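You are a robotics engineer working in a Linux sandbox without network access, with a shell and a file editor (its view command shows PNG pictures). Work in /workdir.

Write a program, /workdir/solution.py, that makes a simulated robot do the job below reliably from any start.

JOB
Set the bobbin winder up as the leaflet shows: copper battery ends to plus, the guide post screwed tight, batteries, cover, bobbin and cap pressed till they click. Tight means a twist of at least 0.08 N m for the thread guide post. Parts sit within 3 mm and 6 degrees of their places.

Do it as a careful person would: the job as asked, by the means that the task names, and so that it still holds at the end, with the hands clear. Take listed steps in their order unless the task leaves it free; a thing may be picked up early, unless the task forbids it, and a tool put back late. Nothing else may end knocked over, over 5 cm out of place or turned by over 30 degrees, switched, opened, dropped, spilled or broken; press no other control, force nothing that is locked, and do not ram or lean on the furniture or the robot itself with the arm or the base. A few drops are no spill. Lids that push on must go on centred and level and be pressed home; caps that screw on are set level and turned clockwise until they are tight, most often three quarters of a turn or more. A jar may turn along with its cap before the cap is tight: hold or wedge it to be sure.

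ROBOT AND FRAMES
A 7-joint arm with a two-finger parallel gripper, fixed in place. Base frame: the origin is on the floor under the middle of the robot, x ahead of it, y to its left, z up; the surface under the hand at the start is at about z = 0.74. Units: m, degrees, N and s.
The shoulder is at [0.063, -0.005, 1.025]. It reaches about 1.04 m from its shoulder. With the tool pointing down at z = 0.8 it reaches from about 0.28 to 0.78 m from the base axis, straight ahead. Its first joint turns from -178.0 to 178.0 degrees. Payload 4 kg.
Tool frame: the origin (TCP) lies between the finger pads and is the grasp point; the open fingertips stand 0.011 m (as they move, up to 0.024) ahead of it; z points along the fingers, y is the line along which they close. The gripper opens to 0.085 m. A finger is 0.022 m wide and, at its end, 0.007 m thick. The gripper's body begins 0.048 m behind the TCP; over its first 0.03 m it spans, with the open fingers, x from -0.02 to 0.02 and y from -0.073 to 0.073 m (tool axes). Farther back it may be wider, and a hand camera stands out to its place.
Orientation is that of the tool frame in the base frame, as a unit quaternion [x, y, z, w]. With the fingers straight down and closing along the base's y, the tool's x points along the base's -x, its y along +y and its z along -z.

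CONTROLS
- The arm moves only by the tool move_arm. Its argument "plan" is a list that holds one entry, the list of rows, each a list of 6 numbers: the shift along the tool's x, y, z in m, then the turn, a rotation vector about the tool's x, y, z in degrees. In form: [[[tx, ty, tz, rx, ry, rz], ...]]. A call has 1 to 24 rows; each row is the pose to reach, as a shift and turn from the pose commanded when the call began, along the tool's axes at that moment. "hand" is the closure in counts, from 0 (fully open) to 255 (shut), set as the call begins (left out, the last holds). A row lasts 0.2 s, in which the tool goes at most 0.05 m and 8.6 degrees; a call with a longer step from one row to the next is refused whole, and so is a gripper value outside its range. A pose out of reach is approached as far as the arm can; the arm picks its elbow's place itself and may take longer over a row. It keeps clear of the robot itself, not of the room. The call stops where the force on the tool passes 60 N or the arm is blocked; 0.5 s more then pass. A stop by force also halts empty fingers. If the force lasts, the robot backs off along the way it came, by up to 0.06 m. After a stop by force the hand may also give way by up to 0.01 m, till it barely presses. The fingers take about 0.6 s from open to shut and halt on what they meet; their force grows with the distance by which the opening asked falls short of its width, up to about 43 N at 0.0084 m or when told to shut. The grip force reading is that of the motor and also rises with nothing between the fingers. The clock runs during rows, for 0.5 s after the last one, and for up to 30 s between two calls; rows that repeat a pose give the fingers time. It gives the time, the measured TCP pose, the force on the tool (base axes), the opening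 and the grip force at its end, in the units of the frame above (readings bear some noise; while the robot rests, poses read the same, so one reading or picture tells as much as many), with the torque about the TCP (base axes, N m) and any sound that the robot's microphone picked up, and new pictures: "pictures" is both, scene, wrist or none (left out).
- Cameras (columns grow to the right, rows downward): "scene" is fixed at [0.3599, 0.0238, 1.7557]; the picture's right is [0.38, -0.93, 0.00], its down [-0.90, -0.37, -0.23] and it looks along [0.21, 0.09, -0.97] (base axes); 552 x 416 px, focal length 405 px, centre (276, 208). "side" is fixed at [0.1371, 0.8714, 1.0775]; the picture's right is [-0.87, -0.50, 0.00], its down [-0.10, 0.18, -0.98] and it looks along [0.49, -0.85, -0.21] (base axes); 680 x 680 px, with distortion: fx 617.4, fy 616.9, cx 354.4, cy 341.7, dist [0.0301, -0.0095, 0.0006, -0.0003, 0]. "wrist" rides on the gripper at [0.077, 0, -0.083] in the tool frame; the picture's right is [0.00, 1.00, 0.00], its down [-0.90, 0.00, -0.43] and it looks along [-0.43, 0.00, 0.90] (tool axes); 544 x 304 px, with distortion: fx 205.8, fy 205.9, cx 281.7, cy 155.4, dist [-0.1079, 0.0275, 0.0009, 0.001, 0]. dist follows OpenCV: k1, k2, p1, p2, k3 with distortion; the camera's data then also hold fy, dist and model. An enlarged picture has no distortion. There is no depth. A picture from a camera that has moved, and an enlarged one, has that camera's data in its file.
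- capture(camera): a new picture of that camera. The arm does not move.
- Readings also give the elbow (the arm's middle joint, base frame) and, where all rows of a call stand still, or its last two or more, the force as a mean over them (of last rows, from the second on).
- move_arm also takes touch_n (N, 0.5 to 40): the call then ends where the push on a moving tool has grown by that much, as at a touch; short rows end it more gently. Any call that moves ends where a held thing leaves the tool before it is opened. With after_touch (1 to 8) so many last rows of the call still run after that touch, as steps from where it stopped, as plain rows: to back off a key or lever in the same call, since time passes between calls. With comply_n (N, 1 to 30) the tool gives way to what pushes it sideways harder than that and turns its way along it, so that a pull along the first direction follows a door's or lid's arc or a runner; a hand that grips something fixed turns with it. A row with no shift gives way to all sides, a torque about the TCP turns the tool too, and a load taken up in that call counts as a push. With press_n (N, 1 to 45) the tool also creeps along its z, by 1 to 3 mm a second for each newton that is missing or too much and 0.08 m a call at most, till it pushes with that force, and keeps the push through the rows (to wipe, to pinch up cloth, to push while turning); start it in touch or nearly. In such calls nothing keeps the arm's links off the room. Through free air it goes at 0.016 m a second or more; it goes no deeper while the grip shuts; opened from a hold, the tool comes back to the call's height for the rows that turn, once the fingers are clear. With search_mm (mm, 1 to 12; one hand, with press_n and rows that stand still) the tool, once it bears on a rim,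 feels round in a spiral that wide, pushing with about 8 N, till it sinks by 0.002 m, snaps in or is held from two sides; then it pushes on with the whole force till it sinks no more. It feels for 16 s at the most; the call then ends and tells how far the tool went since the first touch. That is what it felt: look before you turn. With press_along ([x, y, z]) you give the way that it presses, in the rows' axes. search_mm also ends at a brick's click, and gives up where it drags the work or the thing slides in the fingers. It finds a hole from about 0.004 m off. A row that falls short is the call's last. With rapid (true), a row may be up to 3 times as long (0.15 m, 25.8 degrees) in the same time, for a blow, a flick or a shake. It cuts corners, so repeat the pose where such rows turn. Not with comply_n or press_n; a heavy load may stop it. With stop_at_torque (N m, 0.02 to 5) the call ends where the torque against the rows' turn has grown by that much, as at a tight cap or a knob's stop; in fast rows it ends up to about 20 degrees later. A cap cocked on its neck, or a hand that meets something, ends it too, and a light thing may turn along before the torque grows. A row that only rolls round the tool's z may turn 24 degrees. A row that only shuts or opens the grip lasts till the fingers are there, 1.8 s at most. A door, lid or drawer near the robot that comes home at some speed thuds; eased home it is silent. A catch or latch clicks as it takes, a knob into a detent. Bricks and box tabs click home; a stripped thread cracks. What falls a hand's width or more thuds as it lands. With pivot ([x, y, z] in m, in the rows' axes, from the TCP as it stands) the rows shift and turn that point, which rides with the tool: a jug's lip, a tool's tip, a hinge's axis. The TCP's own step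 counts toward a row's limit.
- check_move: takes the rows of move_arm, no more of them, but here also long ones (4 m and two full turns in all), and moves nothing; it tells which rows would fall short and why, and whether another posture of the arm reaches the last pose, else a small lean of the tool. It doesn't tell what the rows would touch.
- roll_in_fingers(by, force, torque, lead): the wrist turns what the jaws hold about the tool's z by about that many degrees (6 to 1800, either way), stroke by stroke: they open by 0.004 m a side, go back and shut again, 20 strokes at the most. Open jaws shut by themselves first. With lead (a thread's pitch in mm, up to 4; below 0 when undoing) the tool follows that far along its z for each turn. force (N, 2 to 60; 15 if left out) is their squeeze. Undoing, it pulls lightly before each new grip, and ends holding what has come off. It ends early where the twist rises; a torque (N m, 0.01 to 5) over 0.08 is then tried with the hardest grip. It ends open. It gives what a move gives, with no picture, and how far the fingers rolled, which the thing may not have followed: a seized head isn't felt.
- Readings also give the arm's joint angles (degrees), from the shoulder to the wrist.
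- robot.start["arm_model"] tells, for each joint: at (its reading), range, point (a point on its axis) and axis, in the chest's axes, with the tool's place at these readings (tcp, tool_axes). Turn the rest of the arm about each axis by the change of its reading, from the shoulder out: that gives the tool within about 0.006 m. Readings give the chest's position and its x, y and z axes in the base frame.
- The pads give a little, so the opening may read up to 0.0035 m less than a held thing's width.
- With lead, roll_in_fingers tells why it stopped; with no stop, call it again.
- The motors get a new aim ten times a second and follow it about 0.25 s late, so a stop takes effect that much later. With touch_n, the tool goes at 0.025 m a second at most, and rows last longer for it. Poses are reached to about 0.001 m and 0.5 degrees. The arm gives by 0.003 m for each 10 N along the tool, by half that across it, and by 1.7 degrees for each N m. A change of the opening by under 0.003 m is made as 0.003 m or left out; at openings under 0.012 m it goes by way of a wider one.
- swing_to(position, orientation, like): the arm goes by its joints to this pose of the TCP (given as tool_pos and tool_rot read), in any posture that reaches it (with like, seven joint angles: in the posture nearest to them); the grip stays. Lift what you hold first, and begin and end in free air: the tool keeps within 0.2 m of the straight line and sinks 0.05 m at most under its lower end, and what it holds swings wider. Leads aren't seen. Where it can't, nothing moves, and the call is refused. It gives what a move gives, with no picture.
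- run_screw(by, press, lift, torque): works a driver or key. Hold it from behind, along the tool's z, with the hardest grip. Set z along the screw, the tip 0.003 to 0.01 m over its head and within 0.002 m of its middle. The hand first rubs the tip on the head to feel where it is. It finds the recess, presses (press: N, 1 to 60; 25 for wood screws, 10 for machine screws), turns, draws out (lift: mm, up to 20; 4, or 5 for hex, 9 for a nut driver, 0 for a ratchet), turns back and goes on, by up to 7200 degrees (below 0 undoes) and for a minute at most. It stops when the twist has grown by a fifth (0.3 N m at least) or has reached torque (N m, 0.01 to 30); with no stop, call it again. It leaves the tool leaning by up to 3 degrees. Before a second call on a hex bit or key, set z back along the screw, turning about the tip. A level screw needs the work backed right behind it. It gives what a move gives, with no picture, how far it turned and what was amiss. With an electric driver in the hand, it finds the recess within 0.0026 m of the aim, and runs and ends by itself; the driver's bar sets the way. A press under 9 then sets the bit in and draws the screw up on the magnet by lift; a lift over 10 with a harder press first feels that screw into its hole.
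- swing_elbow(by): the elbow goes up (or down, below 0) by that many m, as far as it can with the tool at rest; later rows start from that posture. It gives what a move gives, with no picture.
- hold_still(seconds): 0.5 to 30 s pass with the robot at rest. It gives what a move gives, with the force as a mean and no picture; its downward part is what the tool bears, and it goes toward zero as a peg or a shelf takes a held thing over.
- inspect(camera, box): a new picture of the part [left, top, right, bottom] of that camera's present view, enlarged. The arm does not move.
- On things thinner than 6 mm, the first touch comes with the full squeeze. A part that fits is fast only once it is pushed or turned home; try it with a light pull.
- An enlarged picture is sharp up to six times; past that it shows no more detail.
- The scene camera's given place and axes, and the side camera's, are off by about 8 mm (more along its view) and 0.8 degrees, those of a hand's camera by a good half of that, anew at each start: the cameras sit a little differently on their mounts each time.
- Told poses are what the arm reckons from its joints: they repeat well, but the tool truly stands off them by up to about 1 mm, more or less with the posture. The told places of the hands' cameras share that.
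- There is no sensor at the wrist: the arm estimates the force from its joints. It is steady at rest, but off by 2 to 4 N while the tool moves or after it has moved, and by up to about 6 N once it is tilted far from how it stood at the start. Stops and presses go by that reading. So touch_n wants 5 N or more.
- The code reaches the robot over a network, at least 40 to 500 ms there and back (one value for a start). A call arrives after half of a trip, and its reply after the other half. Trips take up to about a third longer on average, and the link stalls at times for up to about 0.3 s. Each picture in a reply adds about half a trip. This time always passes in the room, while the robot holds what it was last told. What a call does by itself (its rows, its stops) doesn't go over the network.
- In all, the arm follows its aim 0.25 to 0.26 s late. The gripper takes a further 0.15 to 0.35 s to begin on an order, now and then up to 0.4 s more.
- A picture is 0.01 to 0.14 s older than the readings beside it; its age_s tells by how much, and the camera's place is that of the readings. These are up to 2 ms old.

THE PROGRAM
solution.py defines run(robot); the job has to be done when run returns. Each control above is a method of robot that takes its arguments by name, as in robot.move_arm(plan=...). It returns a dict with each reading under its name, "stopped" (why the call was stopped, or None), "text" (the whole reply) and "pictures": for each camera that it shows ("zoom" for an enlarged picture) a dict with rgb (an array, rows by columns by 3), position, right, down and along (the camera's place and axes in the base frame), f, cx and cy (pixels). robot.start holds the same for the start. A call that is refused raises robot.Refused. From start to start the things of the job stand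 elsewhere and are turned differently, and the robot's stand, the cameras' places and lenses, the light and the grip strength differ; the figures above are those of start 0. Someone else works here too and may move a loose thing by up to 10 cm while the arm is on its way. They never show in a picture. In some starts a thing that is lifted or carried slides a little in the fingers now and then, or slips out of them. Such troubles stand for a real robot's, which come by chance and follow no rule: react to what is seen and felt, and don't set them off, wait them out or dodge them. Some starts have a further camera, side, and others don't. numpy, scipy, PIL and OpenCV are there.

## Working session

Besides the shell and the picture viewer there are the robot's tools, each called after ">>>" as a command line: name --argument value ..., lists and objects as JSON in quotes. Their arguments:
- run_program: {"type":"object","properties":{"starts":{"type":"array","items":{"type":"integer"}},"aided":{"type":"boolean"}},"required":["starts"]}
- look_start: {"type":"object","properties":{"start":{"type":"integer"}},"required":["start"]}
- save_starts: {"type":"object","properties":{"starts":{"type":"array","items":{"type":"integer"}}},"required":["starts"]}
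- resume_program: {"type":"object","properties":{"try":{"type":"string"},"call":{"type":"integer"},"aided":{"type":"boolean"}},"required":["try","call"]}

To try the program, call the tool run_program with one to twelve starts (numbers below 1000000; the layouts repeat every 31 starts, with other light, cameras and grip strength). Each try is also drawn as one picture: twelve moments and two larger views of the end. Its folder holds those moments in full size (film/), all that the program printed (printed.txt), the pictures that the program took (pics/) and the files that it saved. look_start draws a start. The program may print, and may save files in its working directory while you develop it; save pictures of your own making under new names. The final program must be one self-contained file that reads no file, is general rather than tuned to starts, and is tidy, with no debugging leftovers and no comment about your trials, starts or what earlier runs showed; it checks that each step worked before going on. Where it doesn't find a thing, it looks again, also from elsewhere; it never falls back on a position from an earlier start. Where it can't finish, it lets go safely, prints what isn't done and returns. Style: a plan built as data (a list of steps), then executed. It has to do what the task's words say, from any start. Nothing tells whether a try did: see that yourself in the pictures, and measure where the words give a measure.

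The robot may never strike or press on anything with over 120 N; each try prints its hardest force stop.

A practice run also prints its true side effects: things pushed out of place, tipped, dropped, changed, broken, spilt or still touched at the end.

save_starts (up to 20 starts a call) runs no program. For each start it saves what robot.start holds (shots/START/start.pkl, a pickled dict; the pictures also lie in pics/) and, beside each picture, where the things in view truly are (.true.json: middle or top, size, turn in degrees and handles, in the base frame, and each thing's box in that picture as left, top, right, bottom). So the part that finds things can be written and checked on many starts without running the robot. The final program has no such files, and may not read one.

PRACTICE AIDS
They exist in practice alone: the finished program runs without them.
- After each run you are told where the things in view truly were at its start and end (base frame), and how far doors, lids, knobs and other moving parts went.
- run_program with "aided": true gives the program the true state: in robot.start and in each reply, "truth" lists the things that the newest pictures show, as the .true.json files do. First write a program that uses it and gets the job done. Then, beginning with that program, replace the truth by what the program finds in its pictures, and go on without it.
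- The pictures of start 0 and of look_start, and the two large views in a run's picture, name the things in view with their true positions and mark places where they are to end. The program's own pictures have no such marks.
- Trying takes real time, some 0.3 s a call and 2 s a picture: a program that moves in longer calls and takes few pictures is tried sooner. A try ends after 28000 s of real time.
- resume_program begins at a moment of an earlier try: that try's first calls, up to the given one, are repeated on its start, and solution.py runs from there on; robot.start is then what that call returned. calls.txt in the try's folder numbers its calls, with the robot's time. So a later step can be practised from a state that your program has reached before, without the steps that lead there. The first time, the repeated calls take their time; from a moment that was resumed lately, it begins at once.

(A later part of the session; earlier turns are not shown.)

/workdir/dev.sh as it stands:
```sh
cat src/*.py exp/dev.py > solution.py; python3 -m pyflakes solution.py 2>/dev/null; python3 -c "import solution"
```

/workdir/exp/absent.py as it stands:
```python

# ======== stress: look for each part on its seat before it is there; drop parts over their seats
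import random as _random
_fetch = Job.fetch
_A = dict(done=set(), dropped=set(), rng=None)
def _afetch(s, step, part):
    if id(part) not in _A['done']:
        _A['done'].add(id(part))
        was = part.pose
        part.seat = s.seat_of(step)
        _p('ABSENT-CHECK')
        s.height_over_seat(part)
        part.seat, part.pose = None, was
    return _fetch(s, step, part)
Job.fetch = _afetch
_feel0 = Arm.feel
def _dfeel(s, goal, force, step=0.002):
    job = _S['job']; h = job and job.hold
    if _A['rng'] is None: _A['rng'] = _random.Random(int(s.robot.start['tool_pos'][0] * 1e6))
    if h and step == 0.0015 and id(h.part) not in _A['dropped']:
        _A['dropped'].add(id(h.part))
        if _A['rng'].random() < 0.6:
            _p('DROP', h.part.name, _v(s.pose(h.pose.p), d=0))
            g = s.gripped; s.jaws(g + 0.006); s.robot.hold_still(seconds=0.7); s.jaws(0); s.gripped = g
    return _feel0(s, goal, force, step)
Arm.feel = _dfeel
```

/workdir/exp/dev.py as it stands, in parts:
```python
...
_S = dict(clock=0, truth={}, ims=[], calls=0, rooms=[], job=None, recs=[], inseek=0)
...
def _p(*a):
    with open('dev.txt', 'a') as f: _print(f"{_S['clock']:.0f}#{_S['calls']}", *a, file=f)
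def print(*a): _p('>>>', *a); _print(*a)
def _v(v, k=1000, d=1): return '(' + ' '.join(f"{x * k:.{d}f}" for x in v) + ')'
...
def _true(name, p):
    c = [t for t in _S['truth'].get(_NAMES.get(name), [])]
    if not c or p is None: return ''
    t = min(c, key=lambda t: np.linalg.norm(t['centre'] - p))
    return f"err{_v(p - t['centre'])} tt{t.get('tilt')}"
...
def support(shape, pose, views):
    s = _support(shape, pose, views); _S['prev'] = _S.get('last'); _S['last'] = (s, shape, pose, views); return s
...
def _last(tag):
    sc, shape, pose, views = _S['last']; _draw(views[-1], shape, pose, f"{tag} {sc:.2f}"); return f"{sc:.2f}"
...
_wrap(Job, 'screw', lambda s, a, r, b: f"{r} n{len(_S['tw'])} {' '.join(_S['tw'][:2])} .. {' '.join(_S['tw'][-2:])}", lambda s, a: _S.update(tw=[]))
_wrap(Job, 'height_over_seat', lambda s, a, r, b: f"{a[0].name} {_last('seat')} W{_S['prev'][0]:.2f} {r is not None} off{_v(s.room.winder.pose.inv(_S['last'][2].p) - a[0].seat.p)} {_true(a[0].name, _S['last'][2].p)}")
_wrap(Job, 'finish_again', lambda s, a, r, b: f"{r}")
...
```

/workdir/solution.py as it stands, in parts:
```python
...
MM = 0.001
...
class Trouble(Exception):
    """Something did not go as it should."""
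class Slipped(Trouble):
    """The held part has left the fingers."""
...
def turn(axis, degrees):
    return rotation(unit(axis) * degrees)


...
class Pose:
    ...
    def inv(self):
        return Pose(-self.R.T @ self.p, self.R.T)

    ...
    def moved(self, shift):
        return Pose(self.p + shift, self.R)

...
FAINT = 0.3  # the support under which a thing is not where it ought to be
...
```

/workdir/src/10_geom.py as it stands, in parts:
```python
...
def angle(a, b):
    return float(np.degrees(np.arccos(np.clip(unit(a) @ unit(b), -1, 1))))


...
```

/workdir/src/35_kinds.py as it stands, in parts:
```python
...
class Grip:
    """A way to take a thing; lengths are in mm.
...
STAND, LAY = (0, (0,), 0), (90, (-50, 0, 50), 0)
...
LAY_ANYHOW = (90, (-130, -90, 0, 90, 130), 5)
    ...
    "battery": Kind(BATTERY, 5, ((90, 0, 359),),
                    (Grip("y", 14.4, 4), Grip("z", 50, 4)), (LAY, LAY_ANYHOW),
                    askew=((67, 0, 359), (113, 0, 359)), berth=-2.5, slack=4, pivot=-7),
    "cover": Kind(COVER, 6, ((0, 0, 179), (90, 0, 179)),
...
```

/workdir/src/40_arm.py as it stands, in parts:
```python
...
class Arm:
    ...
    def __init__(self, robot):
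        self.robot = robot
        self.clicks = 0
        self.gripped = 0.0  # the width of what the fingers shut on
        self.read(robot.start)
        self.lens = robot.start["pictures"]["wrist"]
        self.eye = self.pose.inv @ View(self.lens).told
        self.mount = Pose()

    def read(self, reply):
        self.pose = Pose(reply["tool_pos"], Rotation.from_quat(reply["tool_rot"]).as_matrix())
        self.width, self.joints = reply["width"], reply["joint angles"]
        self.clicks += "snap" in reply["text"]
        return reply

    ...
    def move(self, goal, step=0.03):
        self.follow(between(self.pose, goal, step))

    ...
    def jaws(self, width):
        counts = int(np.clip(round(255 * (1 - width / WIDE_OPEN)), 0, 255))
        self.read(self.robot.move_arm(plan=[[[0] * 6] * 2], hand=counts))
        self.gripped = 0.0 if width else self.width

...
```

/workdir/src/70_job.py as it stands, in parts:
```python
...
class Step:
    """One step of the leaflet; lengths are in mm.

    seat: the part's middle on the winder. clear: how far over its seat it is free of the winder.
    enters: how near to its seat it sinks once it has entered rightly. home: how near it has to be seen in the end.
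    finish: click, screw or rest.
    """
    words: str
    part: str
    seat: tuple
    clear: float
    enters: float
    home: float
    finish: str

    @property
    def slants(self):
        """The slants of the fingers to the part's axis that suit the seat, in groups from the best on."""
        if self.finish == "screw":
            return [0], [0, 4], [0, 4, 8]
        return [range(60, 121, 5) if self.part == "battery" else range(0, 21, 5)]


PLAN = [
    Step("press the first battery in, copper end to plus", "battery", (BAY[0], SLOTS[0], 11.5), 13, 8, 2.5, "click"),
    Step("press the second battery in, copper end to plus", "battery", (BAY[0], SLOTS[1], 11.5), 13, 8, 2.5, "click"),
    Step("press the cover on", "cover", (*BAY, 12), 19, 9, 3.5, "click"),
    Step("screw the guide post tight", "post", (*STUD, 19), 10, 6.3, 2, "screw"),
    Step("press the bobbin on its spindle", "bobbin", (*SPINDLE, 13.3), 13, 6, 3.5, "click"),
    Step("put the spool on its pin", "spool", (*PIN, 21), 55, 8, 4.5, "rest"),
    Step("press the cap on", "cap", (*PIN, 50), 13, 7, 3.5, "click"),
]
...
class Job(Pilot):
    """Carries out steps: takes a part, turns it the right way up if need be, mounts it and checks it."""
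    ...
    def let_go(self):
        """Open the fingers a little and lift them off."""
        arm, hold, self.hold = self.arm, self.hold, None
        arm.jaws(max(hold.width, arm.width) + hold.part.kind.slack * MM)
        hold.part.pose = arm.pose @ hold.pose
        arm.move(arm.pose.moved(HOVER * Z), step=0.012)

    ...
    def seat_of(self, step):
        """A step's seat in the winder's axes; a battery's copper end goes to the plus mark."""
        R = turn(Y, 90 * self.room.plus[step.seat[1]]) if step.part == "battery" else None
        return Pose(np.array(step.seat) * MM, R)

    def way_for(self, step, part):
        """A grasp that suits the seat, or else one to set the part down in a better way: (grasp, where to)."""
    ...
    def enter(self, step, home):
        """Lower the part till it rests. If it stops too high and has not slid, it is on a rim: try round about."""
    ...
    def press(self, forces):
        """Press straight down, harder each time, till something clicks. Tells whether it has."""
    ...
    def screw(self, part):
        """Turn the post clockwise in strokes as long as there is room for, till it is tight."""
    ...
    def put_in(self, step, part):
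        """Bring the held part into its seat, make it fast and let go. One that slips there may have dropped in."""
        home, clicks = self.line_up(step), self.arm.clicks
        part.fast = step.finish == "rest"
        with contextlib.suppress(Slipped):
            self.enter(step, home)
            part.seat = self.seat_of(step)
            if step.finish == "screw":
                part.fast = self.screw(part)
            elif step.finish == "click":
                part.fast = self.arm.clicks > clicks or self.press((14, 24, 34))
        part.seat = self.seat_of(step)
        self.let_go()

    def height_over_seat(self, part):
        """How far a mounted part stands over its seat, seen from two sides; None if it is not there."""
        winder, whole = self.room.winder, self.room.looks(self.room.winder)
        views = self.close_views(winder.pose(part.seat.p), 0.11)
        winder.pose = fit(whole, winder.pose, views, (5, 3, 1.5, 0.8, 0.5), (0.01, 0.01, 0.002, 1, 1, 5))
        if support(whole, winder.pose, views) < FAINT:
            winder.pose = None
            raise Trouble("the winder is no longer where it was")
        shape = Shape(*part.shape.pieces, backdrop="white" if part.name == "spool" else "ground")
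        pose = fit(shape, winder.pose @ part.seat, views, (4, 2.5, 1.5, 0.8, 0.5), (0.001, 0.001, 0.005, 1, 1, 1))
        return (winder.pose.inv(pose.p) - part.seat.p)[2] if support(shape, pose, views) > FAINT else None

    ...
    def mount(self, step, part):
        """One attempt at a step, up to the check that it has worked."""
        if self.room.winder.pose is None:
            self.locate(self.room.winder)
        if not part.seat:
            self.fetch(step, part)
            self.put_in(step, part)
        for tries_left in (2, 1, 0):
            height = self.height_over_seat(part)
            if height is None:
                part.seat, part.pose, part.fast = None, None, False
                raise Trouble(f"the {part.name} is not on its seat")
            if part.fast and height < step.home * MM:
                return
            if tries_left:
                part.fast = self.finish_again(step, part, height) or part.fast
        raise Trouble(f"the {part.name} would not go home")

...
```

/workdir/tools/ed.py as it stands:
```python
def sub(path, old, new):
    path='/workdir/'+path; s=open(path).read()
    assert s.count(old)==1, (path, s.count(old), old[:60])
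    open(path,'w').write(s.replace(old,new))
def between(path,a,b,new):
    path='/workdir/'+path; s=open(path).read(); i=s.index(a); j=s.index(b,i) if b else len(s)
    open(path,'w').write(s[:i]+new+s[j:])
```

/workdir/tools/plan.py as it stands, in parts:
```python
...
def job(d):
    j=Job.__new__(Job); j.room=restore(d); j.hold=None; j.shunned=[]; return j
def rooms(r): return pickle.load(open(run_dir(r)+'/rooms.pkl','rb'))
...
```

```bash
cd /workdir && for s in 4 7 10 13; do echo == $s; grep -A2 "ABSENT" runs/036_start$s/dev.txt | grep height_over | cut -c1-100; grep "DROP\|>>>\|finish_again" runs/036_start$s/dev.txt | head -12; done; echo; sed -n 14,50p runs/036_start4/dev.txt | cut -c1-170
```

```text
== 4
73#53 height_over_seat battery 0.12 W0.79 False off(-0.1 0.2 -8.1) err(26.8 123.1 26.7) tt9 
94#70 DROP battery (590 52 807)
128#88 finish_again False 
153#100 finish_again False 
156#104 >>> press the first battery in, copper end to plus: the battery would not go home
180#116 finish_again False 
204#128 finish_again False 
207#132 >>> press the first battery in, copper end to plus: the battery would not go home
230#144 finish_again False 
254#156 finish_again False 
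258#160 >>> press the first battery in, copper end to plus: the battery would not go home
282#172 finish_again False 
306#184 finish_again False 
== 7
94#60 height_over_seat battery 0.06 W0.79 False off(-1.1 -0.1 3.4) err(24.9 241.3 38.4) tt9 
160#101 height_over_seat battery 0.05 W0.78 False off(-0.9 -0.3 3.3) err(-18.8 -17.7 3.7) tt6 
226#142 height_over_seat cover 0.11 W0.61 False off(0.0 0.1 1.3) err(165.6 238.5 40.6) tt0 
271#171 height_over_seat post 0.15 W0.72 False off(-0.2 0.3 -3.0) err(56.4 -178.0 34.5) tt90 
949#487 height_over_seat bobbin 0.17 W0.76 False off(-0.1 0.6 3.1) err(239.7 -103.4 49.6) tt0 
998#517 height_over_seat spool 0.13 W0.62 False off(0.2 -0.2 -1.9) err(-95.4 -293.7 43.1) tt90 
1110#584 height_over_seat cap 0.34 W0.60 True off(-0.1 0.2 -5.8) err(155.5 -55.7 65.9) tt0 
122#77 DROP battery (666 211 808)
152#93 finish_again True 
188#118 DROP battery (647 193 807)
218#134 finish_again True 
339#208 DROP post (754 138 812)
587#367 >>> screw the guide post tight: the post is not on its seat
1134#601 DROP cap (709 113 846)
1168#618 finish_again True 
1174#623 >>> All steps are done.
== 10
75#53 height_over_seat battery 0.08 W0.78 False off(-0.7 0.9 -3.5) err(-3.6 142.0 30.8) tt9 
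132#94 height_over_seat battery 0.09 W0.72 False off(-0.7 0.7 -3.6) err(26.0 -0.6 -3.3) tt13 
190#135 height_over_seat cover 0.11 W0.62 False off(0.2 -0.0 3.2) err(100.3 32.6 33.0) tt0 
245#176 height_over_seat post 0.10 W0.68 False off(-0.3 0.3 -4.1) err(-126.8 -104.1 33.6) tt90 
460#258 height_over_seat bobbin 0.18 W0.77 False off(0.4 -0.5 2.8) err(50.9 -223.0 39.9) tt0 
536#314 height_over_seat spool 0.13 W0.64 False off(-0.4 0.3 -2.5) err(-81.3 198.7 26.8) tt0 
572#345 height_over_seat cap 0.30 W0.55 True off(-0.3 0.2 -6.5) err(-152.4 -70.7 73.5) tt0 
96#70 DROP battery (586 151 807)
125#86 finish_again True 
154#111 DROP battery (612 151 807)
183#127 finish_again True 
209#152 DROP cover (598 151 815)
238#168 finish_again True 
471#265 >>> press the bobbin on its spindle: the bobbin is no longer where it was
504#290 DROP bobbin (574 211 809)
530#306 finish_again True 
556#331 DROP spool (622 250 858)
608#371 >>> All steps are done.
== 13
80#54 height_over_seat battery 0.09 W0.79 False off(0.3 0.2 -7.0) err(-28.7 120.1 27.5) tt9 
138#95 height_over_seat battery 0.09 W0.77 False off(0.3 0.3 -7.3) err(23.3 11.3 -7.3) tt29 
197#136 height_over_seat cover 0.00 W0.60 False off(-0.0 0.0 -0.0) err(-156.4 160.9 29.6) tt0 
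242#166 height_over_seat post 0.05 W0.69 False off(-0.1 -0.1 1.2) err(-169.2 116.8 39.0) tt90 
424#228 height_over_seat bobbin 0.12 W0.80 False off(-0.0 -0.4 1.7) err(-134.2 -142.7 39.4) tt0 
481#269 height_over_seat spool 0.12 W0.62 False off(0.1 0.1 -2.5) err(-140.7 55.5 27.2) tt0 
518#300 height_over_seat cap 0.33 W0.57 True off(-0.5 0.4 -5.6) err(-123.9 -209.3 66.0) tt0 
102#71 DROP battery (545 74 808)
131#87 finish_again True 
161#112 DROP battery (568 85 807)
189#128 finish_again True 
448#245 DROP bobbin (506 122 810)
474#261 finish_again True 
501#286 DROP spool (531 179 859)
564#328 >>> All steps are done.

60#43 seek post 88 (711 82 757) t115 az19 err(0.4 -0.0 0.2) tt116 
65#46 seek cap 94 (556 183 757) t0 az15 err(0.8 0.1 0.5) tt0 
68#49 seek bobbin 96 (682 318 754) t0 az-1 err(0.9 0.6 -0.6) tt0 
68#49 survey shirt (789 -340 740) t0 az0 [17s]
68#49 ABSENT-CHECK
73#53 height_over_seat battery 0.12 W0.79 False off(-0.1 0.2 -8.1) err(26.8 123.1 26.7) tt9 
76#57 recognise battery 0.82 (514 -70 756) t90 az-90 err(1.0 0.4 0.1) tt9 
76#57 way_for battery direct (514 -70 776) t0 r-81 slant90 w14/25 
83#60 confirm battery True 0.93 (0.0 0.0 0.0) -0.1 
89#65 pick 0.88 d(1.0 -1.1 -1.1) 0.2 w14.4 
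92#67 check_hold 0.90 d(0.0 0.5 1.2) -0.5 w14.4 
92#68 confirm winder True 0.81 (0.0 -0.0 -0.0) 0.0 
92#68 line_up (590 54 812) t0 r-22 q(11 41 10 84 -8 55 -16) 
94#70 DROP battery (590 52 807)
107#80 height_over_seat battery 0.74 W0.84 True off(-0.4 -0.1 0.6) err(0.5 0.1 -0.8) tt25 
113#84 feel 6N none home(0.3 -1.3 10.6) 
117#85 feel 25N touch home(-0.2 -1.1 9.4) 
122#86 feel 33N touch home(-0.3 -0.8 9.4) 
127#87 feel 40N touch home(-0.6 -0.9 9.3) 
128#88 finish_again False 
132#92 height_over_seat battery 0.72 W0.83 True off(-0.3 0.0 -0.4) err(1.2 0.1 0.8) tt27 
138#96 feel 6N none home(1.4 -0.8 9.9) 
142#97 feel 25N touch home(0.8 -0.9 9.4) 
146#98 feel 33N touch home(1.5 -0.7 9.3) 
151#99 feel 40N touch home(0.8 -1.7 9.2) 
153#100 finish_again False 
156#104 height_over_seat battery 0.73 W0.82 True off(-0.4 0.1 -0.4) err(0.6 0.2 0.8) tt27 
156#104 >>> press the first battery in, copper end to plus: the battery would not go home
159#108 height_over_seat battery 0.74 W0.84 True off(-0.4 0.0 -0.5) err(0.6 0.3 0.3) tt27 
165#112 feel 6N none home(1.3 -0.3 9.9) 
169#113 feel 25N touch home(1.4 -0.3 9.5) 
173#114 feel 33N touch home(2.3 -0.1 9.2) 
178#115 feel 40N touch home(2.3 -0.2 9.2) 
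180#116 finish_again False 
183#120 height_over_seat battery 0.76 W0.84 True off(-0.3 0.1 -0.5) err(1.1 0.4 0.4) tt27 
189#124 feel 6N none home(1.9 -0.5 10.0) 
193#125 feel 25N touch home(2.1 -0.5 9.3) 
```

View /workdir/runs/036_start4/film.png

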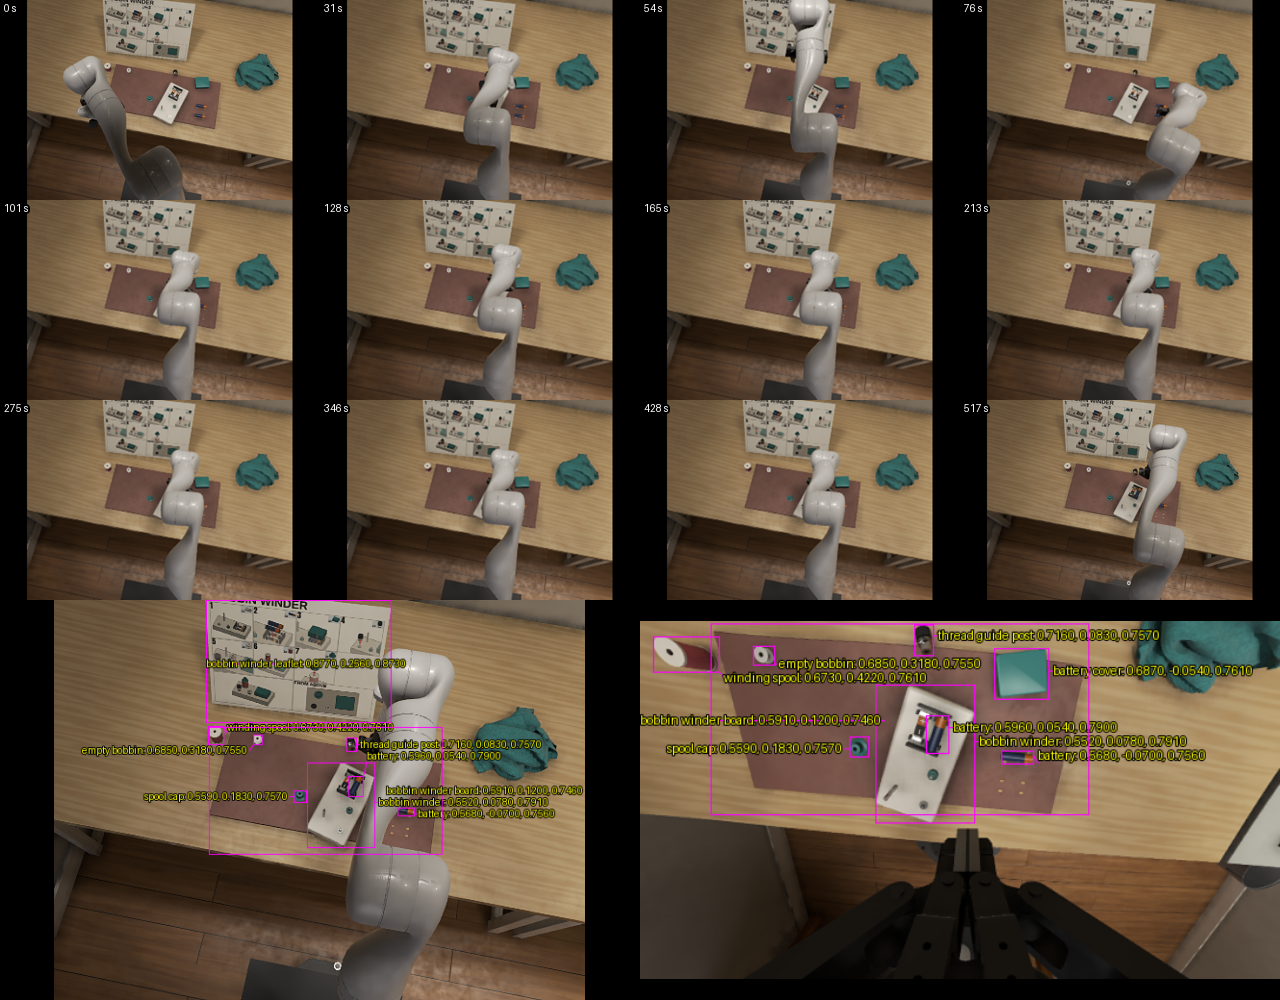

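```bash
cd /workdir && sed -n 68,78p runs/036_start4/calls.txt | cut -c1-260; echo; awk -F'#' '$1>=335 && $1<=720' runs/036_start7/dev.txt | cut -c1-190 | head -50; grep -h "height_over_seat" runs/0[23][0-5]*/dev.txt | grep True | sed 's/.*height_over_seat \([a-z]*\).*off(\([^ ]*\) \([^ ]*\) \([^)]*\)).*/\1 \4/' | sort -k1,1 -k2,2g | awk '{if(!($1 in lo))lo[$1]=$2; hi[$1]=$2} END{for(k in lo) print k, lo[k], hi[k]}'; grep -h SNAP runs/0[23]*/dev.txt | awk '{print $3}' | sort | uniq -c
```

```text
68 92.4 s inspect
69 93.5 s move_arm
70 94.4 s move_arm
71 95.8 s move_arm
72 97.1 s hold_still
73 98.4 s move_arm
74 100.6 s move_arm
75 101.9 s move_arm
76 103.7 s move_arm
77 105.2 s move_arm
78 105.2 s inspect

336#205 check_hold 0.75 d(0.0 0.2 -0.2) -0.3 w22.0 
336#206 confirm winder True 0.75 (-0.2 0.1 -0.1) -0.1 
336#206 line_up (754 137 824) t4 r1 q(8 64 -12 35 11 78 -2) 
339#208 DROP post (754 138 812)
345#212 feel 6N touch home(-0.4 -0.0 14.2) 
345#213 check_hold 0.44 d(0.3 0.0 -4.6) -8.9 w21.6 
350#216 feel 6N touch home(3.1 -0.1 16.8) 
350#217 check_hold 0.42 d(-0.9 -0.0 3.6) -2.8 w21.1 
354#220 feel 6N touch home(-5.2 -1.4 12.9) 
354#221 check_hold 0.70 d(-1.2 0.3 4.4) -11.9 w21.1 
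359#224 feel 6N touch goal(0.0 -0.3 22.8) 
359#225 check_hold 0.54 d(0.4 0.2 -0.7) -1.4 w21.1 
363#228 feel 6N touch goal(0.0 0.6 23.4) 
363#229 check_hold 0.55 d(1.1 0.4 -1.9) -2.0 w21.1 
368#232 feel 6N touch goal(1.1 1.2 25.3) 
368#233 check_hold 0.65 d(-2.0 0.1 3.4) 5.5 w21.1 
372#236 feel 6N touch goal(-0.1 -0.2 20.4) 
372#237 check_hold 0.64 d(-1.6 -0.2 3.5) 5.0 w21.1 
377#240 feel 6N touch home(-2.9 -0.0 16.0) 
377#241 check_hold 0.60 d(-0.3 -0.4 0.8) 1.7 w21.1 
382#244 feel 6N touch goal(0.3 -0.5 16.1) 
382#245 check_hold 0.63 d(-0.4 -0.1 1.2) 1.6 w21.1 
388#248 feel 6N touch home(-1.9 1.8 16.3) 
388#249 check_hold 0.69 d(-0.3 -0.0 1.0) 1.2 w21.1 
398#252 !! roll_in_fingers ['stopped: the jaws are shut, and hold nothing'] w 0.0 q (4 54 -15 64 16 47 -9)
401#254 !! roll_in_fingers ['stopped: the jaws are shut, and hold nothing'] w 0.0 q (4 54 -15 64 16 47 -8)
404#256 !! roll_in_fingers ['stopped: the jaws are shut, and hold nothing'] w 0.0 q (4 54 -15 63 16 48 -8)
408#258 !! roll_in_fingers ['stopped: the jaws are shut, and hold nothing'] w 0.0 q (4 54 -16 64 16 47 -8)
411#260 !! roll_in_fingers ['stopped: the jaws are shut, and hold nothing'] w 0.0 q (4 54 -15 63 16 48 -8)
414#262 !! roll_in_fingers ['stopped: the jaws are shut, and hold nothing'] w 0.0 q (4 54 -15 64 16 47 -8)
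418#264 !! roll_in_fingers ['stopped: the jaws are shut, and hold nothing'] w 0.0 q (4 54 -15 63 16 48 -8)
421#266 !! roll_in_fingers ['stopped: the jaws are shut, and hold nothing'] w 0.0 q (4 54 -15 63 16 48 -8)
424#268 !! roll_in_fingers ['stopped: the jaws are shut, and hold nothing'] w 0.0 q (4 54 -15 64 16 46 -8)
428#270 !! roll_in_fingers ['stopped: the jaws are shut, and hold nothing'] w 0.0 q (4 54 -15 63 16 48 -8)
431#272 !! roll_in_fingers ['stopped: the jaws are shut, and hold nothing'] w 0.0 q (4 54 -15 64 16 47 -8)
435#274 !! roll_in_fingers ['stopped: the jaws are shut, and hold nothing'] w 0.0 q (4 54 -15 64 16 47 -8)
438#276 !! roll_in_fingers ['stopped: the jaws are shut, and hold nothing'] w 0.0 q (4 54 -15 63 16 48 -8)
442#278 !! roll_in_fingers ['stopped: the jaws are shut, and hold nothing'] w 0.0 q (4 54 -15 63 16 48 -8)
445#280 !! roll_in_fingers ['stopped: the jaws are shut, and hold nothing'] w 0.0 q (4 54 -15 64 16 47 -8)
448#282 !! roll_in_fingers ['stopped: the jaws are shut, and hold nothing'] w 0.0 q (4 54 -15 64 16 47 -8)
452#284 !! roll_in_fingers ['stopped: the jaws are shut, and hold nothing'] w 0.0 q (4 54 -15 63 16 48 -8)
455#286 !! roll_in_fingers ['stopped: the jaws are shut, and hold nothing'] w 0.0 q (4 54 -15 63 16 48 -8)
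458#288 !! roll_in_fingers ['stopped: the jaws are shut, and hold nothing'] w 0.0 q (4 54 -15 64 16 47 -9)
462#290 !! roll_in_fingers ['stopped: the jaws are shut, and hold nothing'] w 0.0 q (4 54 -15 64 16 47 -8)
465#292 !! roll_in_fingers ['stopped: the jaws are shut, and hold nothing'] w 0.0 q (4 54 -15 63 16 48 -8)
468#294 !! roll_in_fingers ['stopped: the jaws are shut, and hold nothing'] w 0.0 q (4 54 -15 64 16 47 -8)
472#296 !! roll_in_fingers ['stopped: the jaws are shut, and hold nothing'] w 0.0 q (4 54 -15 63 16 48 -8)
475#298 !! roll_in_fingers ['stopped: the jaws are shut, and hold nothing'] w 0.0 q (4 54 -15 64 16 47 -9)
478#300 !! roll_in_fingers ['stopped: the jaws are shut, and hold nothing'] w 0.0 q (4 54 -15 63 16 48 -8)
482#302 !! roll_in_fingers ['stopped: the jaws are shut, and hold nothing'] w 0.0 q (4 54 -15 64 16 47 -8)
battery -1.2 0.5
cap 0.4 2.3
bobbin 0.3 1.5
spool 0.6 2.5
post -0.9 0.2
cover 0.1 1.6
     78 14N
     43 24N
     20 25N
      1 33N
      8 34N
      7 6N
```

```bash
cd /workdir && python3 - <<'EOF'
import glob,re,collections
c=collections.defaultdict(collections.Counter)
for f in glob.glob('runs/0[1-3]*/dev.txt'):
    part=None
    for l in open(f):
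        m=re.search(r'way_for (\w+)',l)
        if m: part=m.group(1)
        m=re.search(r'feel (\d+)N.*SNAP',l)
        if m: c[part][int(m.group(1))]+=1
for k,v in c.items(): print(k,sorted(v.items()))
EOF
ls runs/036_start4; grep -n -i "snap\|thud" runs/036_start4/calls.txt | head
```

```text
cover [(14, 10), (24, 32), (25, 4), (34, 3)]
battery [(6, 6), (14, 84), (25, 10)]
bobbin [(6, 4), (14, 25), (24, 8), (25, 4)]
cap [(14, 3), (24, 25), (25, 2), (33, 1), (34, 10)]
calls.txt
dev.txt
film
film.png
ims.pkl
pics
printed.txt
rooms.pkl
solution.py
vis.pkl
```

```bash
cd /workdir && cat > /tmp/e.py <<'EOF'
import sys; sys.path.insert(0,'tools')
from ed import sub
sub('src/40_arm.py', '''        self.gripped = 0.0
        return "twist" in (reply["stopped"] or "")
''', '''        self.gripped = 0.0
        if "hold nothing" in (reply["stopped"] or ""):
            raise Slipped("there is nothing between the fingers to turn")
        return "twist" in (reply["stopped"] or "")
''')
sub('src/70_job.py', '''    finish: click, screw or rest.
    """''', '''    finish: click, screw or rest. shows: the support that tells the part from its empty seat.
    """''')
sub('src/70_job.py', '''    finish: str

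''', '''    finish: str
    shows: float = 0.4

''')
sub('src/70_job.py', '''13, 6, 3.5, "click"),''', '''13, 6, 3.5, "click", shows=0.3),''')
sub('src/70_job.py', '''55, 8, 4.5, "rest"),''', '''55, 8, 4.5, "rest", shows=0.25),''')
sub('src/70_job.py', '''13, 7, 3.5, "click"),''', '''13, 7, 3.5, "click", shows=0.6),''')
sub('src/70_job.py', '''        part.fast = step.finish == "rest"
        with contextlib.suppress(Slipped):
            self.enter(step, home)
            part.seat = self.seat_of(step)
            if step.finish == "screw":
                part.fast = self.screw(part)
            elif step.finish == "click":
                part.fast = self.arm.clicks > clicks or self.press((14, 24, 34))
        part.seat = self.seat_of(step)
        self.let_go()

    def height_over_seat(self, part):''', '''        tight = False
        with contextlib.suppress(Slipped):
            self.enter(step, home)
            part.seat = self.seat_of(step)
            if step.finish == "screw":
                tight = self.screw(part)
            elif step.finish == "click" and self.arm.clicks == clicks:
                self.press((14, 24, 34))
        part.seat = self.seat_of(step)
        part.fast = {"rest": True, "screw": tight, "click": self.arm.clicks > clicks}[step.finish]
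        self.let_go()

    def height_over_seat(self, step, part):''')
sub('src/70_job.py', '''if support(shape, pose, views) > FAINT else None''', '''if support(shape, pose, views) > step.shows else None''')
sub('src/70_job.py', '''            height = self.height_over_seat(part)
''', '''            height = self.height_over_seat(step, part)
''')
sub('src/70_job.py', '''            if part.fast and height < step.home * MM:
                return
''', '''            if height < step.home * MM and part.fast:
                return
            if height < step.home * MM and step.finish == "click" and not tries_left:
                print(f"{step.words}: no click was heard, but it is down and gives no further under a hard press")
                return
''')
sub('exp/dev.py', '''f"{a[0].name} {_last('seat')} W{_S['prev'][0]:.2f} {r is not None} off{_v(s.room.winder.pose.inv(_S['last'][2].p) - a[0].seat.p)} {_true(a[0].name, _S['last'][2].p)}"''', '''f"{a[1].name} {_last('seat')} W{_S['prev'][0]:.2f} {r is not None} off{_v(s.room.winder.pose.inv(_S['last'][2].p) - a[1].seat.p)} {_true(a[1].name, _S['last'][2].p)}"''')
sub('exp/absent.py', 's.height_over_seat(part)', 's.height_over_seat(step, part)')
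EOF
python3 /tmp/e.py; grep -n "height_over_seat" exp/*.py | cut -c1-80; grep -n FAINT src/*.py
cat > exp/drop2.py <<'EOF'

# ======== stress: drop parts low over the winder (on the way into the seat, or a little beside it)
import random as _random
_A = dict(dropped=set(), rng=None)
_enter = Job.enter
def _denter(s, step, home):
    if _A['rng'] is None: _A['rng'] = _random.Random(int(s.arm.robot.start['tool_pos'][0] * 1e6))
    h, rng, a = s.hold, _A['rng'], s.arm
    if id(h.part) not in _A['dropped']:
        _A['dropped'].add(id(h.part))
        if rng.random() < 0.6:
            off = rng.choice([0, 0, 0.006, 0.015, 0.03]) * (turn(Z, rng.random() * 360) @ X)
            a.move(a.pose.moved(off))
            _p('DROP', h.part.name, _v(a.pose(h.pose.p), d=0), 'off', _v(off))
            g = a.gripped; a.jaws(g + 0.008); a.read(a.robot.hold_still(seconds=0.7)); a.move(a.pose.moved(0.02 * Z)); a.jaws(0); a.gripped = g
            if off.any():
                a.gripped = 0.0
                raise Trouble('the part has slipped (forced)')
    return _enter(s, step, home)
Job.enter = _denter
EOF
cat src/*.py exp/dev.py exp/drop2.py > solution.py; python3 -c "import ast;ast.parse(open('solution.py').read())"
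```

```text
exp/absent.py:12:        s.height_over_seat(step, part)
exp/dev.py:96:_wrap(Job, 'height_over_seat', lambda s, a, r, b: f"{a[1].name} {_
exp/shove.py:3:_lu, _hs = Job.line_up, Job.height_over_seat
exp/shove.py:14:Job.line_up, Job.height_over_seat = _lu2, _hs2
src/60_pilot.py:7:FAINT = 0.3  # the support under which a thing is not where it ought to be
src/70_job.py:259:        if support(whole, winder.pose, views) < FAINT:
```

>>> run_program --starts '[4,5,6,8,9,11]' --aided true

```text
start 4: the program ran to its end; ended at 326 s after 166 calls; force stops 0; side effects: none; picture: runs/037_start4/film.png
truly, at the start (base frame, m): bobbin winder middle [0.546, 0.077, 0.791], turned -17.0 degrees; winding spool middle [0.673, 0.422, 0.761], turned 161.0 degrees; battery middle [0.513, -0.07, 0.756], turned -90.0 degrees; battery middle [0.563, -0.07, 0.756], turned -90.0 degrees; battery cover middle [0.682, -0.055, 0.761], turned -77.0 degrees; thread guide post middle [0.711, 0.082, 0.757], turned -25.0 degrees; empty bobbin middle [0.681, 0.317, 0.755], turned -170.0 degrees; spool cap middle [0.555, 0.183, 0.757], turned 89.0 degrees; bobbin winder board middle [0.587, 0.12, 0.746], turned -90.0 degrees
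truly, at the end (base frame, m): bobbin winder middle [0.546, 0.077, 0.791], turned -17.0 degrees; winding spool middle [0.673, 0.422, 0.761], turned 161.0 degrees; battery middle [0.608, 0.093, 0.786], turned 34.0 degrees; battery middle [0.589, 0.053, 0.79], turned -17.0 degrees; battery cover middle [0.682, -0.055, 0.761], turned -77.0 degrees; thread guide post middle [0.711, 0.082, 0.757], turned -26.0 degrees; empty bobbin middle [0.681, 0.317, 0.755], turned -170.0 degrees; spool cap middle [0.555, 0.183, 0.757], turned 90.0 degrees; bobbin winder board middle [0.587, 0.12, 0.746], turned -90.0 degrees; bobbin winder leaflet middle [0.877, 0.256, 0.873], turned -86.0 degrees
press the first battery in, copper end to plus: the battery is not on its seat
press the second battery in, copper end to plus: the battery is not on its seat
press the second battery in, copper end to plus: the battery cannot be reached
press the second battery in, copper end to plus: the battery cannot be reached
press the second battery in, copper end to plus: the battery cannot be reached
press the second battery in, copper end to plus: the battery cannot be reached
press the second battery in, copper end to plus: the battery cannot be reached
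press the second battery in, copper end to plus: the battery cannot be reached
press the second battery in, copper end to plus: the battery cannot be reached
Not done: press the second battery in, copper end to plus; press the cover on; screw the guide post tight; press the bobbin on its spindle; put the spool on its pin; press the cap on

start 5: the program ran to its end; ended at 588 s after 338 calls; force stops 0; side effects: none; picture: runs/037_start5/film.png
truly, at the start (base frame, m): bobbin winder middle [0.565, 0.2, 0.791], turned -90.0 degrees; winding spool middle [0.469, 0.396, 0.77], turned -126.0 degrees; battery middle [0.51, 0.011, 0.756], turned -90.0 degrees; battery middle [0.56, 0.01, 0.756], turned -90.0 degrees; battery cover middle [0.682, 0.046, 0.761], turned 132.0 degrees; thread guide post middle [0.723, 0.238, 0.751], turned 17.0 degrees; empty bobbin middle [0.475, 0.117, 0.755], turned 77.0 degrees; spool cap middle [0.426, 0.16, 0.748], turned 30.0 degrees; bobbin winder board middle [0.585, 0.2, 0.746], turned -90.0 degrees
truly, at the end (base frame, m): bobbin winder middle [0.565, 0.201, 0.791], turned -90.0 degrees; winding spool middle [0.588, 0.254, 0.8], turned -140.0 degrees; battery middle [0.579, 0.153, 0.79], turned -91.0 degrees; battery middle [0.554, 0.153, 0.79], turned -90.0 degrees; battery cover middle [0.567, 0.153, 0.791], turned -90.0 degrees; thread guide post middle [0.538, 0.267, 0.798], turned 159.0 degrees; empty bobbin middle [0.541, 0.213, 0.793], turned 130.0 degrees; spool cap middle [0.588, 0.253, 0.83], turned 42.0 degrees; bobbin winder board middle [0.585, 0.2, 0.746], turned -90.0 degrees; bobbin winder leaflet middle [0.855, 0.37, 0.873], turned -88.0 degrees
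press the first battery in, copper end to plus: the part has slipped out of the fingers
screw the guide post tight: the part has slipped (forced)
All steps are done.

start 6: the program ran to its end; ended at 609 s after 337 calls; force stops 0; side effects: none; picture: runs/037_start6/film.png
truly, at the start (base frame, m): bobbin winder middle [0.601, 0.128, 0.791], turned 178.0 degrees; winding spool middle [0.661, 0.481, 0.755], turned -171.0 degrees; battery middle [0.513, -0.02, 0.756], turned -90.0 degrees; battery middle [0.563, -0.02, 0.756], turned -90.0 degrees; battery cover middle [0.512, 0.259, 0.761], turned 71.0 degrees; thread guide post middle [0.44, 0.248, 0.751], turned -168.0 degrees; empty bobbin middle [0.433, 0.12, 0.746], turned 54.0 degrees; spool cap middle [0.712, 0.235, 0.755], turned 10.0 degrees; bobbin winder board middle [0.587, 0.17, 0.746], turned -90.0 degrees
truly, at the end (base frame, m): bobbin winder middle [0.601, 0.129, 0.791], turned 179.0 degrees; winding spool middle [0.653, 0.103, 0.8], turned -30.0 degrees; battery middle [0.553, 0.115, 0.791], turned 178.0 degrees; battery middle [0.553, 0.141, 0.791], turned 179.0 degrees; battery cover middle [0.553, 0.128, 0.791], turned -1.0 degrees; thread guide post middle [0.668, 0.153, 0.798], turned -94.0 degrees; empty bobbin middle [0.614, 0.153, 0.793], turned 48.0 degrees; spool cap middle [0.653, 0.104, 0.83], turned -23.0 degrees; bobbin winder board middle [0.587, 0.17, 0.746], turned -90.0 degrees; bobbin winder leaflet middle [0.877, 0.31, 0.873], turned -94.0 degrees
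press the cover on: the part has slipped (forced)
press the cap on: the cap is no longer where it was
All steps are done.

start 8: the program ran to its end; ended at 692 s after 434 calls; force stops 0; side effects: none; picture: runs/037_start8/film.png
truly, at the start (base frame, m): bobbin winder middle [0.638, 0.023, 0.791], turned 7.0 degrees; winding spool middle [0.425, 0.313, 0.755], turned 103.0 degrees; battery middle [0.518, -0.113, 0.756], turned -90.0 degrees; battery middle [0.568, -0.113, 0.756], turned -90.0 degrees; battery cover middle [0.482, -0.023, 0.761], turned -156.0 degrees; thread guide post middle [0.695, 0.149, 0.76], turned -44.0 degrees; empty bobbin middle [0.443, 0.178, 0.746], turned -103.0 degrees; spool cap middle [0.597, 0.144, 0.757], turned -179.0 degrees; bobbin winder board middle [0.591, 0.077, 0.746], turned -90.0 degrees
truly, at the end (base frame, m): bobbin winder middle [0.638, 0.023, 0.791], turned 6.0 degrees; winding spool middle [0.584, 0.041, 0.8], turned 141.0 degrees; battery middle [0.684, 0.043, 0.79], turned 6.0 degrees; battery middle [0.687, 0.017, 0.79], turned 6.0 degrees; battery cover middle [0.686, 0.03, 0.791], turned -174.0 degrees; thread guide post middle [0.575, -0.01, 0.798], turned -87.0 degrees; empty bobbin middle [0.629, -0.003, 0.793], turned -103.0 degrees; spool cap middle [0.584, 0.041, 0.83], turned 165.0 degrees; bobbin winder board middle [0.591, 0.077, 0.746], turned -90.0 degrees; bobbin winder leaflet middle [0.864, 0.178, 0.873], turned -90.0 degrees
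press the first battery in, copper end to plus: the part has slipped (forced)
press the second battery in, copper end to plus: the part has slipped (forced)
press the cover on: the part has slipped (forced)
All steps are done.

start 9: the program ran to its end; ended at 794 s after 427 calls; force stops 0; side effects: none; picture: runs/037_start9/film.png
truly, at the start (base frame, m): bobbin winder middle [0.665, 0.123, 0.791], turned 39.0 degrees; winding spool middle [0.764, 0.304, 0.77], turned 167.0 degrees; battery middle [0.569, -0.059, 0.756], turned -92.0 degrees; battery middle [0.619, -0.061, 0.756], turned -92.0 degrees; battery cover middle [0.612, -0.161, 0.758], turned 50.0 degrees; thread guide post middle [0.489, 0.043, 0.751], turned -96.0 degrees; empty bobbin middle [0.544, 0.377, 0.755], turned 88.0 degrees; spool cap middle [0.705, 0.464, 0.748], turned 25.0 degrees; bobbin winder board middle [0.65, 0.128, 0.746], turned -92.0 degrees
truly, at the end (base frame, m): bobbin winder middle [0.666, 0.124, 0.791], turned 39.0 degrees; winding spool middle [0.61, 0.11, 0.8], turned 65.0 degrees; battery middle [0.71, 0.145, 0.79], turned 39.0 degrees; battery middle [0.694, 0.165, 0.79], turned 39.0 degrees; battery cover middle [0.702, 0.155, 0.791], turned 38.0 degrees; thread guide post middle [0.63, 0.062, 0.798], turned -136.0 degrees; empty bobbin middle [0.671, 0.098, 0.793], turned 126.0 degrees; spool cap middle [0.61, 0.11, 0.83], turned 123.0 degrees; bobbin winder board middle [0.651, 0.128, 0.746], turned -92.0 degrees; bobbin winder leaflet middle [0.917, 0.308, 0.873], turned -88.0 degrees
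press the first battery in, copper end to plus: the part has slipped (forced)
press the cover on: the part has slipped (forced)
screw the guide post tight: the part has slipped out of the fingers
put the spool on its pin: the part has slipped (forced)
press the cap on: the part has slipped (forced)
All steps are done.

start 11: the program ran to its end; ended at 644 s after 357 calls; force stops 0; side effects: none; picture: runs/037_start11/film.png
truly, at the start (base frame, m): bobbin winder middle [0.679, 0.156, 0.791], turned 149.0 degrees; winding spool middle [0.519, 0.29, 0.77], turned 155.0 degrees; battery middle [0.57, -0.063, 0.756], turned -87.0 degrees; battery middle [0.619, -0.06, 0.756], turned -87.0 degrees; battery cover middle [0.489, 0.007, 0.757], turned 177.0 degrees; thread guide post middle [0.716, 0.433, 0.751], turned 52.0 degrees; empty bobbin middle [0.511, 0.335, 0.755], turned 8.0 degrees; spool cap middle [0.533, 0.17, 0.757], turned 179.0 degrees; bobbin winder board middle [0.633, 0.131, 0.746], turned -87.0 degrees
truly, at the end (base frame, m): bobbin winder middle [0.679, 0.157, 0.791], turned 149.0 degrees; winding spool middle [0.711, 0.11, 0.8], turned 126.0 degrees; battery middle [0.644, 0.191, 0.791], turned 149.0 degrees; battery middle [0.63, 0.169, 0.79], turned 149.0 degrees; battery cover middle [0.637, 0.18, 0.791], turned 149.0 degrees; thread guide post middle [0.749, 0.146, 0.798], turned 157.0 degrees; empty bobbin middle [0.702, 0.172, 0.793], turned -69.0 degrees; spool cap middle [0.712, 0.11, 0.83], turned 173.0 degrees; bobbin winder board middle [0.633, 0.131, 0.746], turned -87.0 degrees; bobbin winder leaflet middle [0.921, 0.257, 0.873], turned -89.0 degrees
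press the second battery in, copper end to plus: the part has slipped (forced)
screw the guide post tight: the part has slipped out of the fingers
screw the guide post tight: the post is no longer where it was
screw the guide post tight: the part has slipped (forced)
All steps are done.
```

```bash
cd /workdir && sed -n '/survey/,$p' runs/037_start4/dev.txt | cut -c1-170 | head -50; ls runs/037_start4/pics | tail -3
```

```text
70#49 survey shirt (788 -341 740) t0 az0 [19s]
75#53 recognise battery 0.78 (564 -70 756) t90 az-90 err(1.2 0.3 0.3) tt9 
75#53 way_for battery direct (564 -70 776) t0 r-82 slant90 w14/25 
82#56 confirm battery True 0.93 (-0.1 -0.1 -0.0) -0.1 
89#61 pick 0.88 d(0.8 -0.7 -0.1) -0.1 w14.4 
92#63 check_hold 0.88 d(-0.0 0.1 1.1) -0.5 w14.4 
92#64 confirm winder True 0.80 (0.3 -0.1 -0.1) 0.1 
92#64 line_up (591 53 812) t0 r-22 q(12 41 11 85 -8 54 -16) 
93#65 DROP battery (590 52 827) off (0.0 0.0 0.0)
105#76 height_over_seat battery 0.36 W0.78 False off(-0.1 0.3 5.2) err(1.1 0.2 -1.3) tt17 
105#76 >>> press the first battery in, copper end to plus: the battery is not on its seat
108#82 seek battery 62 56 18 68 (589 53 796) t76 az-18 err(0.2 -0.3 -0.7) tt17 [5s]
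117#86 recognise battery 0.66 (590 53 797) t75 az-18 err(0.7 -0.1 -0.4) tt17 [5s]
117#86 way_for battery direct (586 54 816) t10 r-24 slant85 w14/25 
126#89 confirm battery True 0.86 (0.1 0.1 0.0) -0.3 
132#94 pick 0.93 d(0.9 -0.3 -1.2) 0.0 w14.4 
133#96 check_hold 0.89 d(-0.0 -0.2 -0.5) 0.5 w14.4 
133#97 confirm winder True 0.88 (-0.3 0.0 -0.0) 0.0 
133#97 line_up (592 52 810) t5 r-22 q(10 45 10 78 -9 63 -15) 
138#100 feel 6N touch home(-0.2 0.1 4.5) 
142#101 feel 14N touch home(-0.2 -0.3 -0.7) SNAP 
148#107 height_over_seat battery 0.77 W0.85 True off(-0.4 0.1 -0.7) err(0.8 -0.0 -0.2) tt9 
152#111 recognise battery 0.80 (514 -70 757) t90 az-90 err(1.1 0.3 0.5) tt9 
152#111 way_for battery direct (514 -70 776) t0 r-81 slant90 w14/25 
158#114 confirm battery True 0.94 (-0.0 -0.1 -0.0) -0.1 
165#119 pick 0.89 d(0.4 -1.0 -0.7) 0.1 w14.4 
168#121 check_hold 0.82 d(-0.0 0.4 1.3) -1.0 w14.4 
168#122 confirm winder True 0.85 (-0.3 -0.0 0.0) 0.0 
168#122 line_up (598 83 810) t15 r-25 q(24 49 17 73 1 67 -30) 
169#123 DROP battery (598 77 827) off (-0.0 0.0 0.0)
181#134 height_over_seat battery 0.14 W0.75 False off(-0.1 0.1 -8.4) err(-10.7 -15.6 -4.0) tt153 
181#134 >>> press the second battery in, copper end to plus: the battery is not on its seat
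184#137 seek battery 79 (608 93 786) t90 az33 err(0.1 0.4 0.3) tt153 
190#141 recognise battery 0.76 (608 93 787) t90 az34 err(0.3 0.0 0.5) tt153 
190#141 >>> press the second battery in, copper end to plus: the battery cannot be reached
209#145 recognise battery 0.76 (608 93 786) t90 az34 err(0.3 0.0 0.4) tt153 
209#145 >>> press the second battery in, copper end to plus: the battery cannot be reached
228#149 recognise battery 0.76 (608 93 787) t90 az34 err(0.3 -0.0 0.6) tt153 
228#149 >>> press the second battery in, copper end to plus: the battery cannot be reached
247#153 recognise battery 0.79 (608 93 786) t90 az34 err(0.2 0.1 0.1) tt153 
247#153 >>> press the second battery in, copper end to plus: the battery cannot be reached
266#157 recognise battery 0.80 (608 93 786) t90 az34 err(0.4 0.1 -0.1) tt153 
266#157 >>> press the second battery in, copper end to plus: the battery cannot be reached
287#161 recognise battery 0.79 (608 93 786) t90 az34 err(0.3 0.0 0.2) tt153 
287#161 >>> press the second battery in, copper end to plus: the battery cannot be reached
307#165 recognise battery 0.75 (608 93 786) t90 az34 err(0.3 0.2 0.5) tt153 
307#165 >>> press the second battery in, copper end to plus: the battery cannot be reached
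326#166 >>> Not done: press the second battery in, copper end to plus; press the cover on; screw the guide post tight; press the bobbin on its spindle; put the spool on i
326#166 cpu 157
195_zoom.png
197_zoom.json
197_zoom.png
```

```bash
cd /workdir && cp runs/037_start4/pics/197_zoom.png v/a.png; cat tools/plan.py | head -40
```

```text
import sys,glob,pickle,time
exec(''.join(open(f).read() for f in sorted(glob.glob('/workdir/src/*.py'))))
np.set_printoptions(precision=3,suppress=True,linewidth=200)
def run_dir(r): return sorted(glob.glob(f'/workdir/runs/*{r}' if '_' in str(r) else f'/workdir/runs/*_start{r}'))[-1]
def P(t): return None if t is None else Pose(*t)
def restore(d):
    r=Room([st.part for st in PLAN]); r.table=d['table']; r.vacated=d.get('vacated',[]); r.plus={y:1 for y in SLOTS}; r.white=np.array([5.489,5.455,5.403])
    for t,(p,s) in zip((r.mat,r.leaflet,r.shirt,r.winder,*r.parts),d['things']): t.pose,t.seat=P(p),P(s)
    return r
def job(d):
    j=Job.__new__(Job); j.room=restore(d); j.hold=None; j.shunned=[]; return j
def rooms(r): return pickle.load(open(run_dir(r)+'/rooms.pkl','rb'))
def unpack(v): return View(dict(v,rgb=cv2.imdecode(v['png'],1)),P(v['mount']),[(P(p),a,b) for p,a,b in v['blocks']])
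def vis(r): return pickle.load(open(run_dir(r)+'/vis.pkl','rb'))
```

View /workdir/runs/037_start4/pics/197_zoom.png

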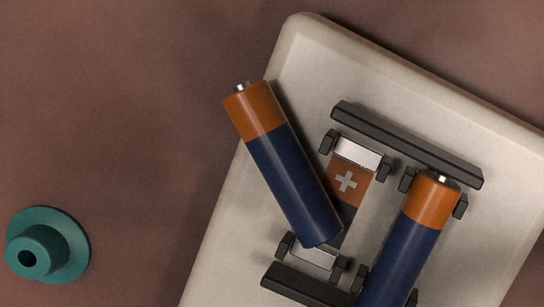

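```bash
cd /workdir && cat > /tmp/e.py <<'EOF'
import sys; sys.path.insert(0,'tools')
from ed import sub
sub('src/35_kinds.py', '''                    (Grip("y", 14.4, 4), Grip("z", 50, 4)), (LAY, LAY_ANYHOW),
                    askew=''', '''                    (Grip("y", 14.4, 4), Grip("z", 50, 4), Grip("y", 14.4, 4, at=17), Grip("y", 14.4, 4, at=-17)),
                    (LAY, LAY_ANYHOW), askew=''')
EOF
python3 /tmp/e.py; sed -n '/"battery": Kind/,+3p' src/35_kinds.py; cat > /tmp/t.py <<'EOF'
exec(open('/workdir/tools/plan.py').read())
rs=rooms('037_start4')
for d in rs[:4]:
    j=job(d); st=PLAN[d['step']]; part=j.room.parts[d['step']]
    t=time.time()
    try:
        (tool,hold),via=j.way_for(st,part)
        print(d['call'],'via' if via else 'direct',tool.p,angle(tool.axis,-Z),hold.pose.p*1000,hold.gape,time.time()-t)
    except Trouble as e: print(e,time.time()-t)
EOF
OMP_NUM_THREADS=1 python3 /tmp/t.py
```

```text
    "battery": Kind(BATTERY, 5, ((90, 0, 359),),
                    (Grip("y", 14.4, 4), Grip("z", 50, 4), Grip("y", 14.4, 4, at=17), Grip("y", 14.4, 4, at=-17)),
                    (LAY, LAY_ANYHOW), askew=((67, 0, 359), (113, 0, 359)), berth=-2.5, slack=4, pivot=-7),
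    "cover": Kind(COVER, 6, ((0, 0, 179), (90, 0, 179)),
53 direct [ 0.564 -0.07   0.776] 0.002721189443189068 [ 0.     0.    19.783] 0.0254 1.1475646495819092
86 direct [0.586 0.054 0.816] 10.079905514171326 [ 0.     0.    19.783] 0.0254 1.0736896991729736
111 direct [ 0.514 -0.07   0.776] 0.0016392451785220664 [ 0.     0.    19.783] 0.0254 1.3971774578094482
141 via [0.621 0.108 0.807] 15.789359604001294 [-16.767   0.     23.189] 0.0254 18.40740442276001
```

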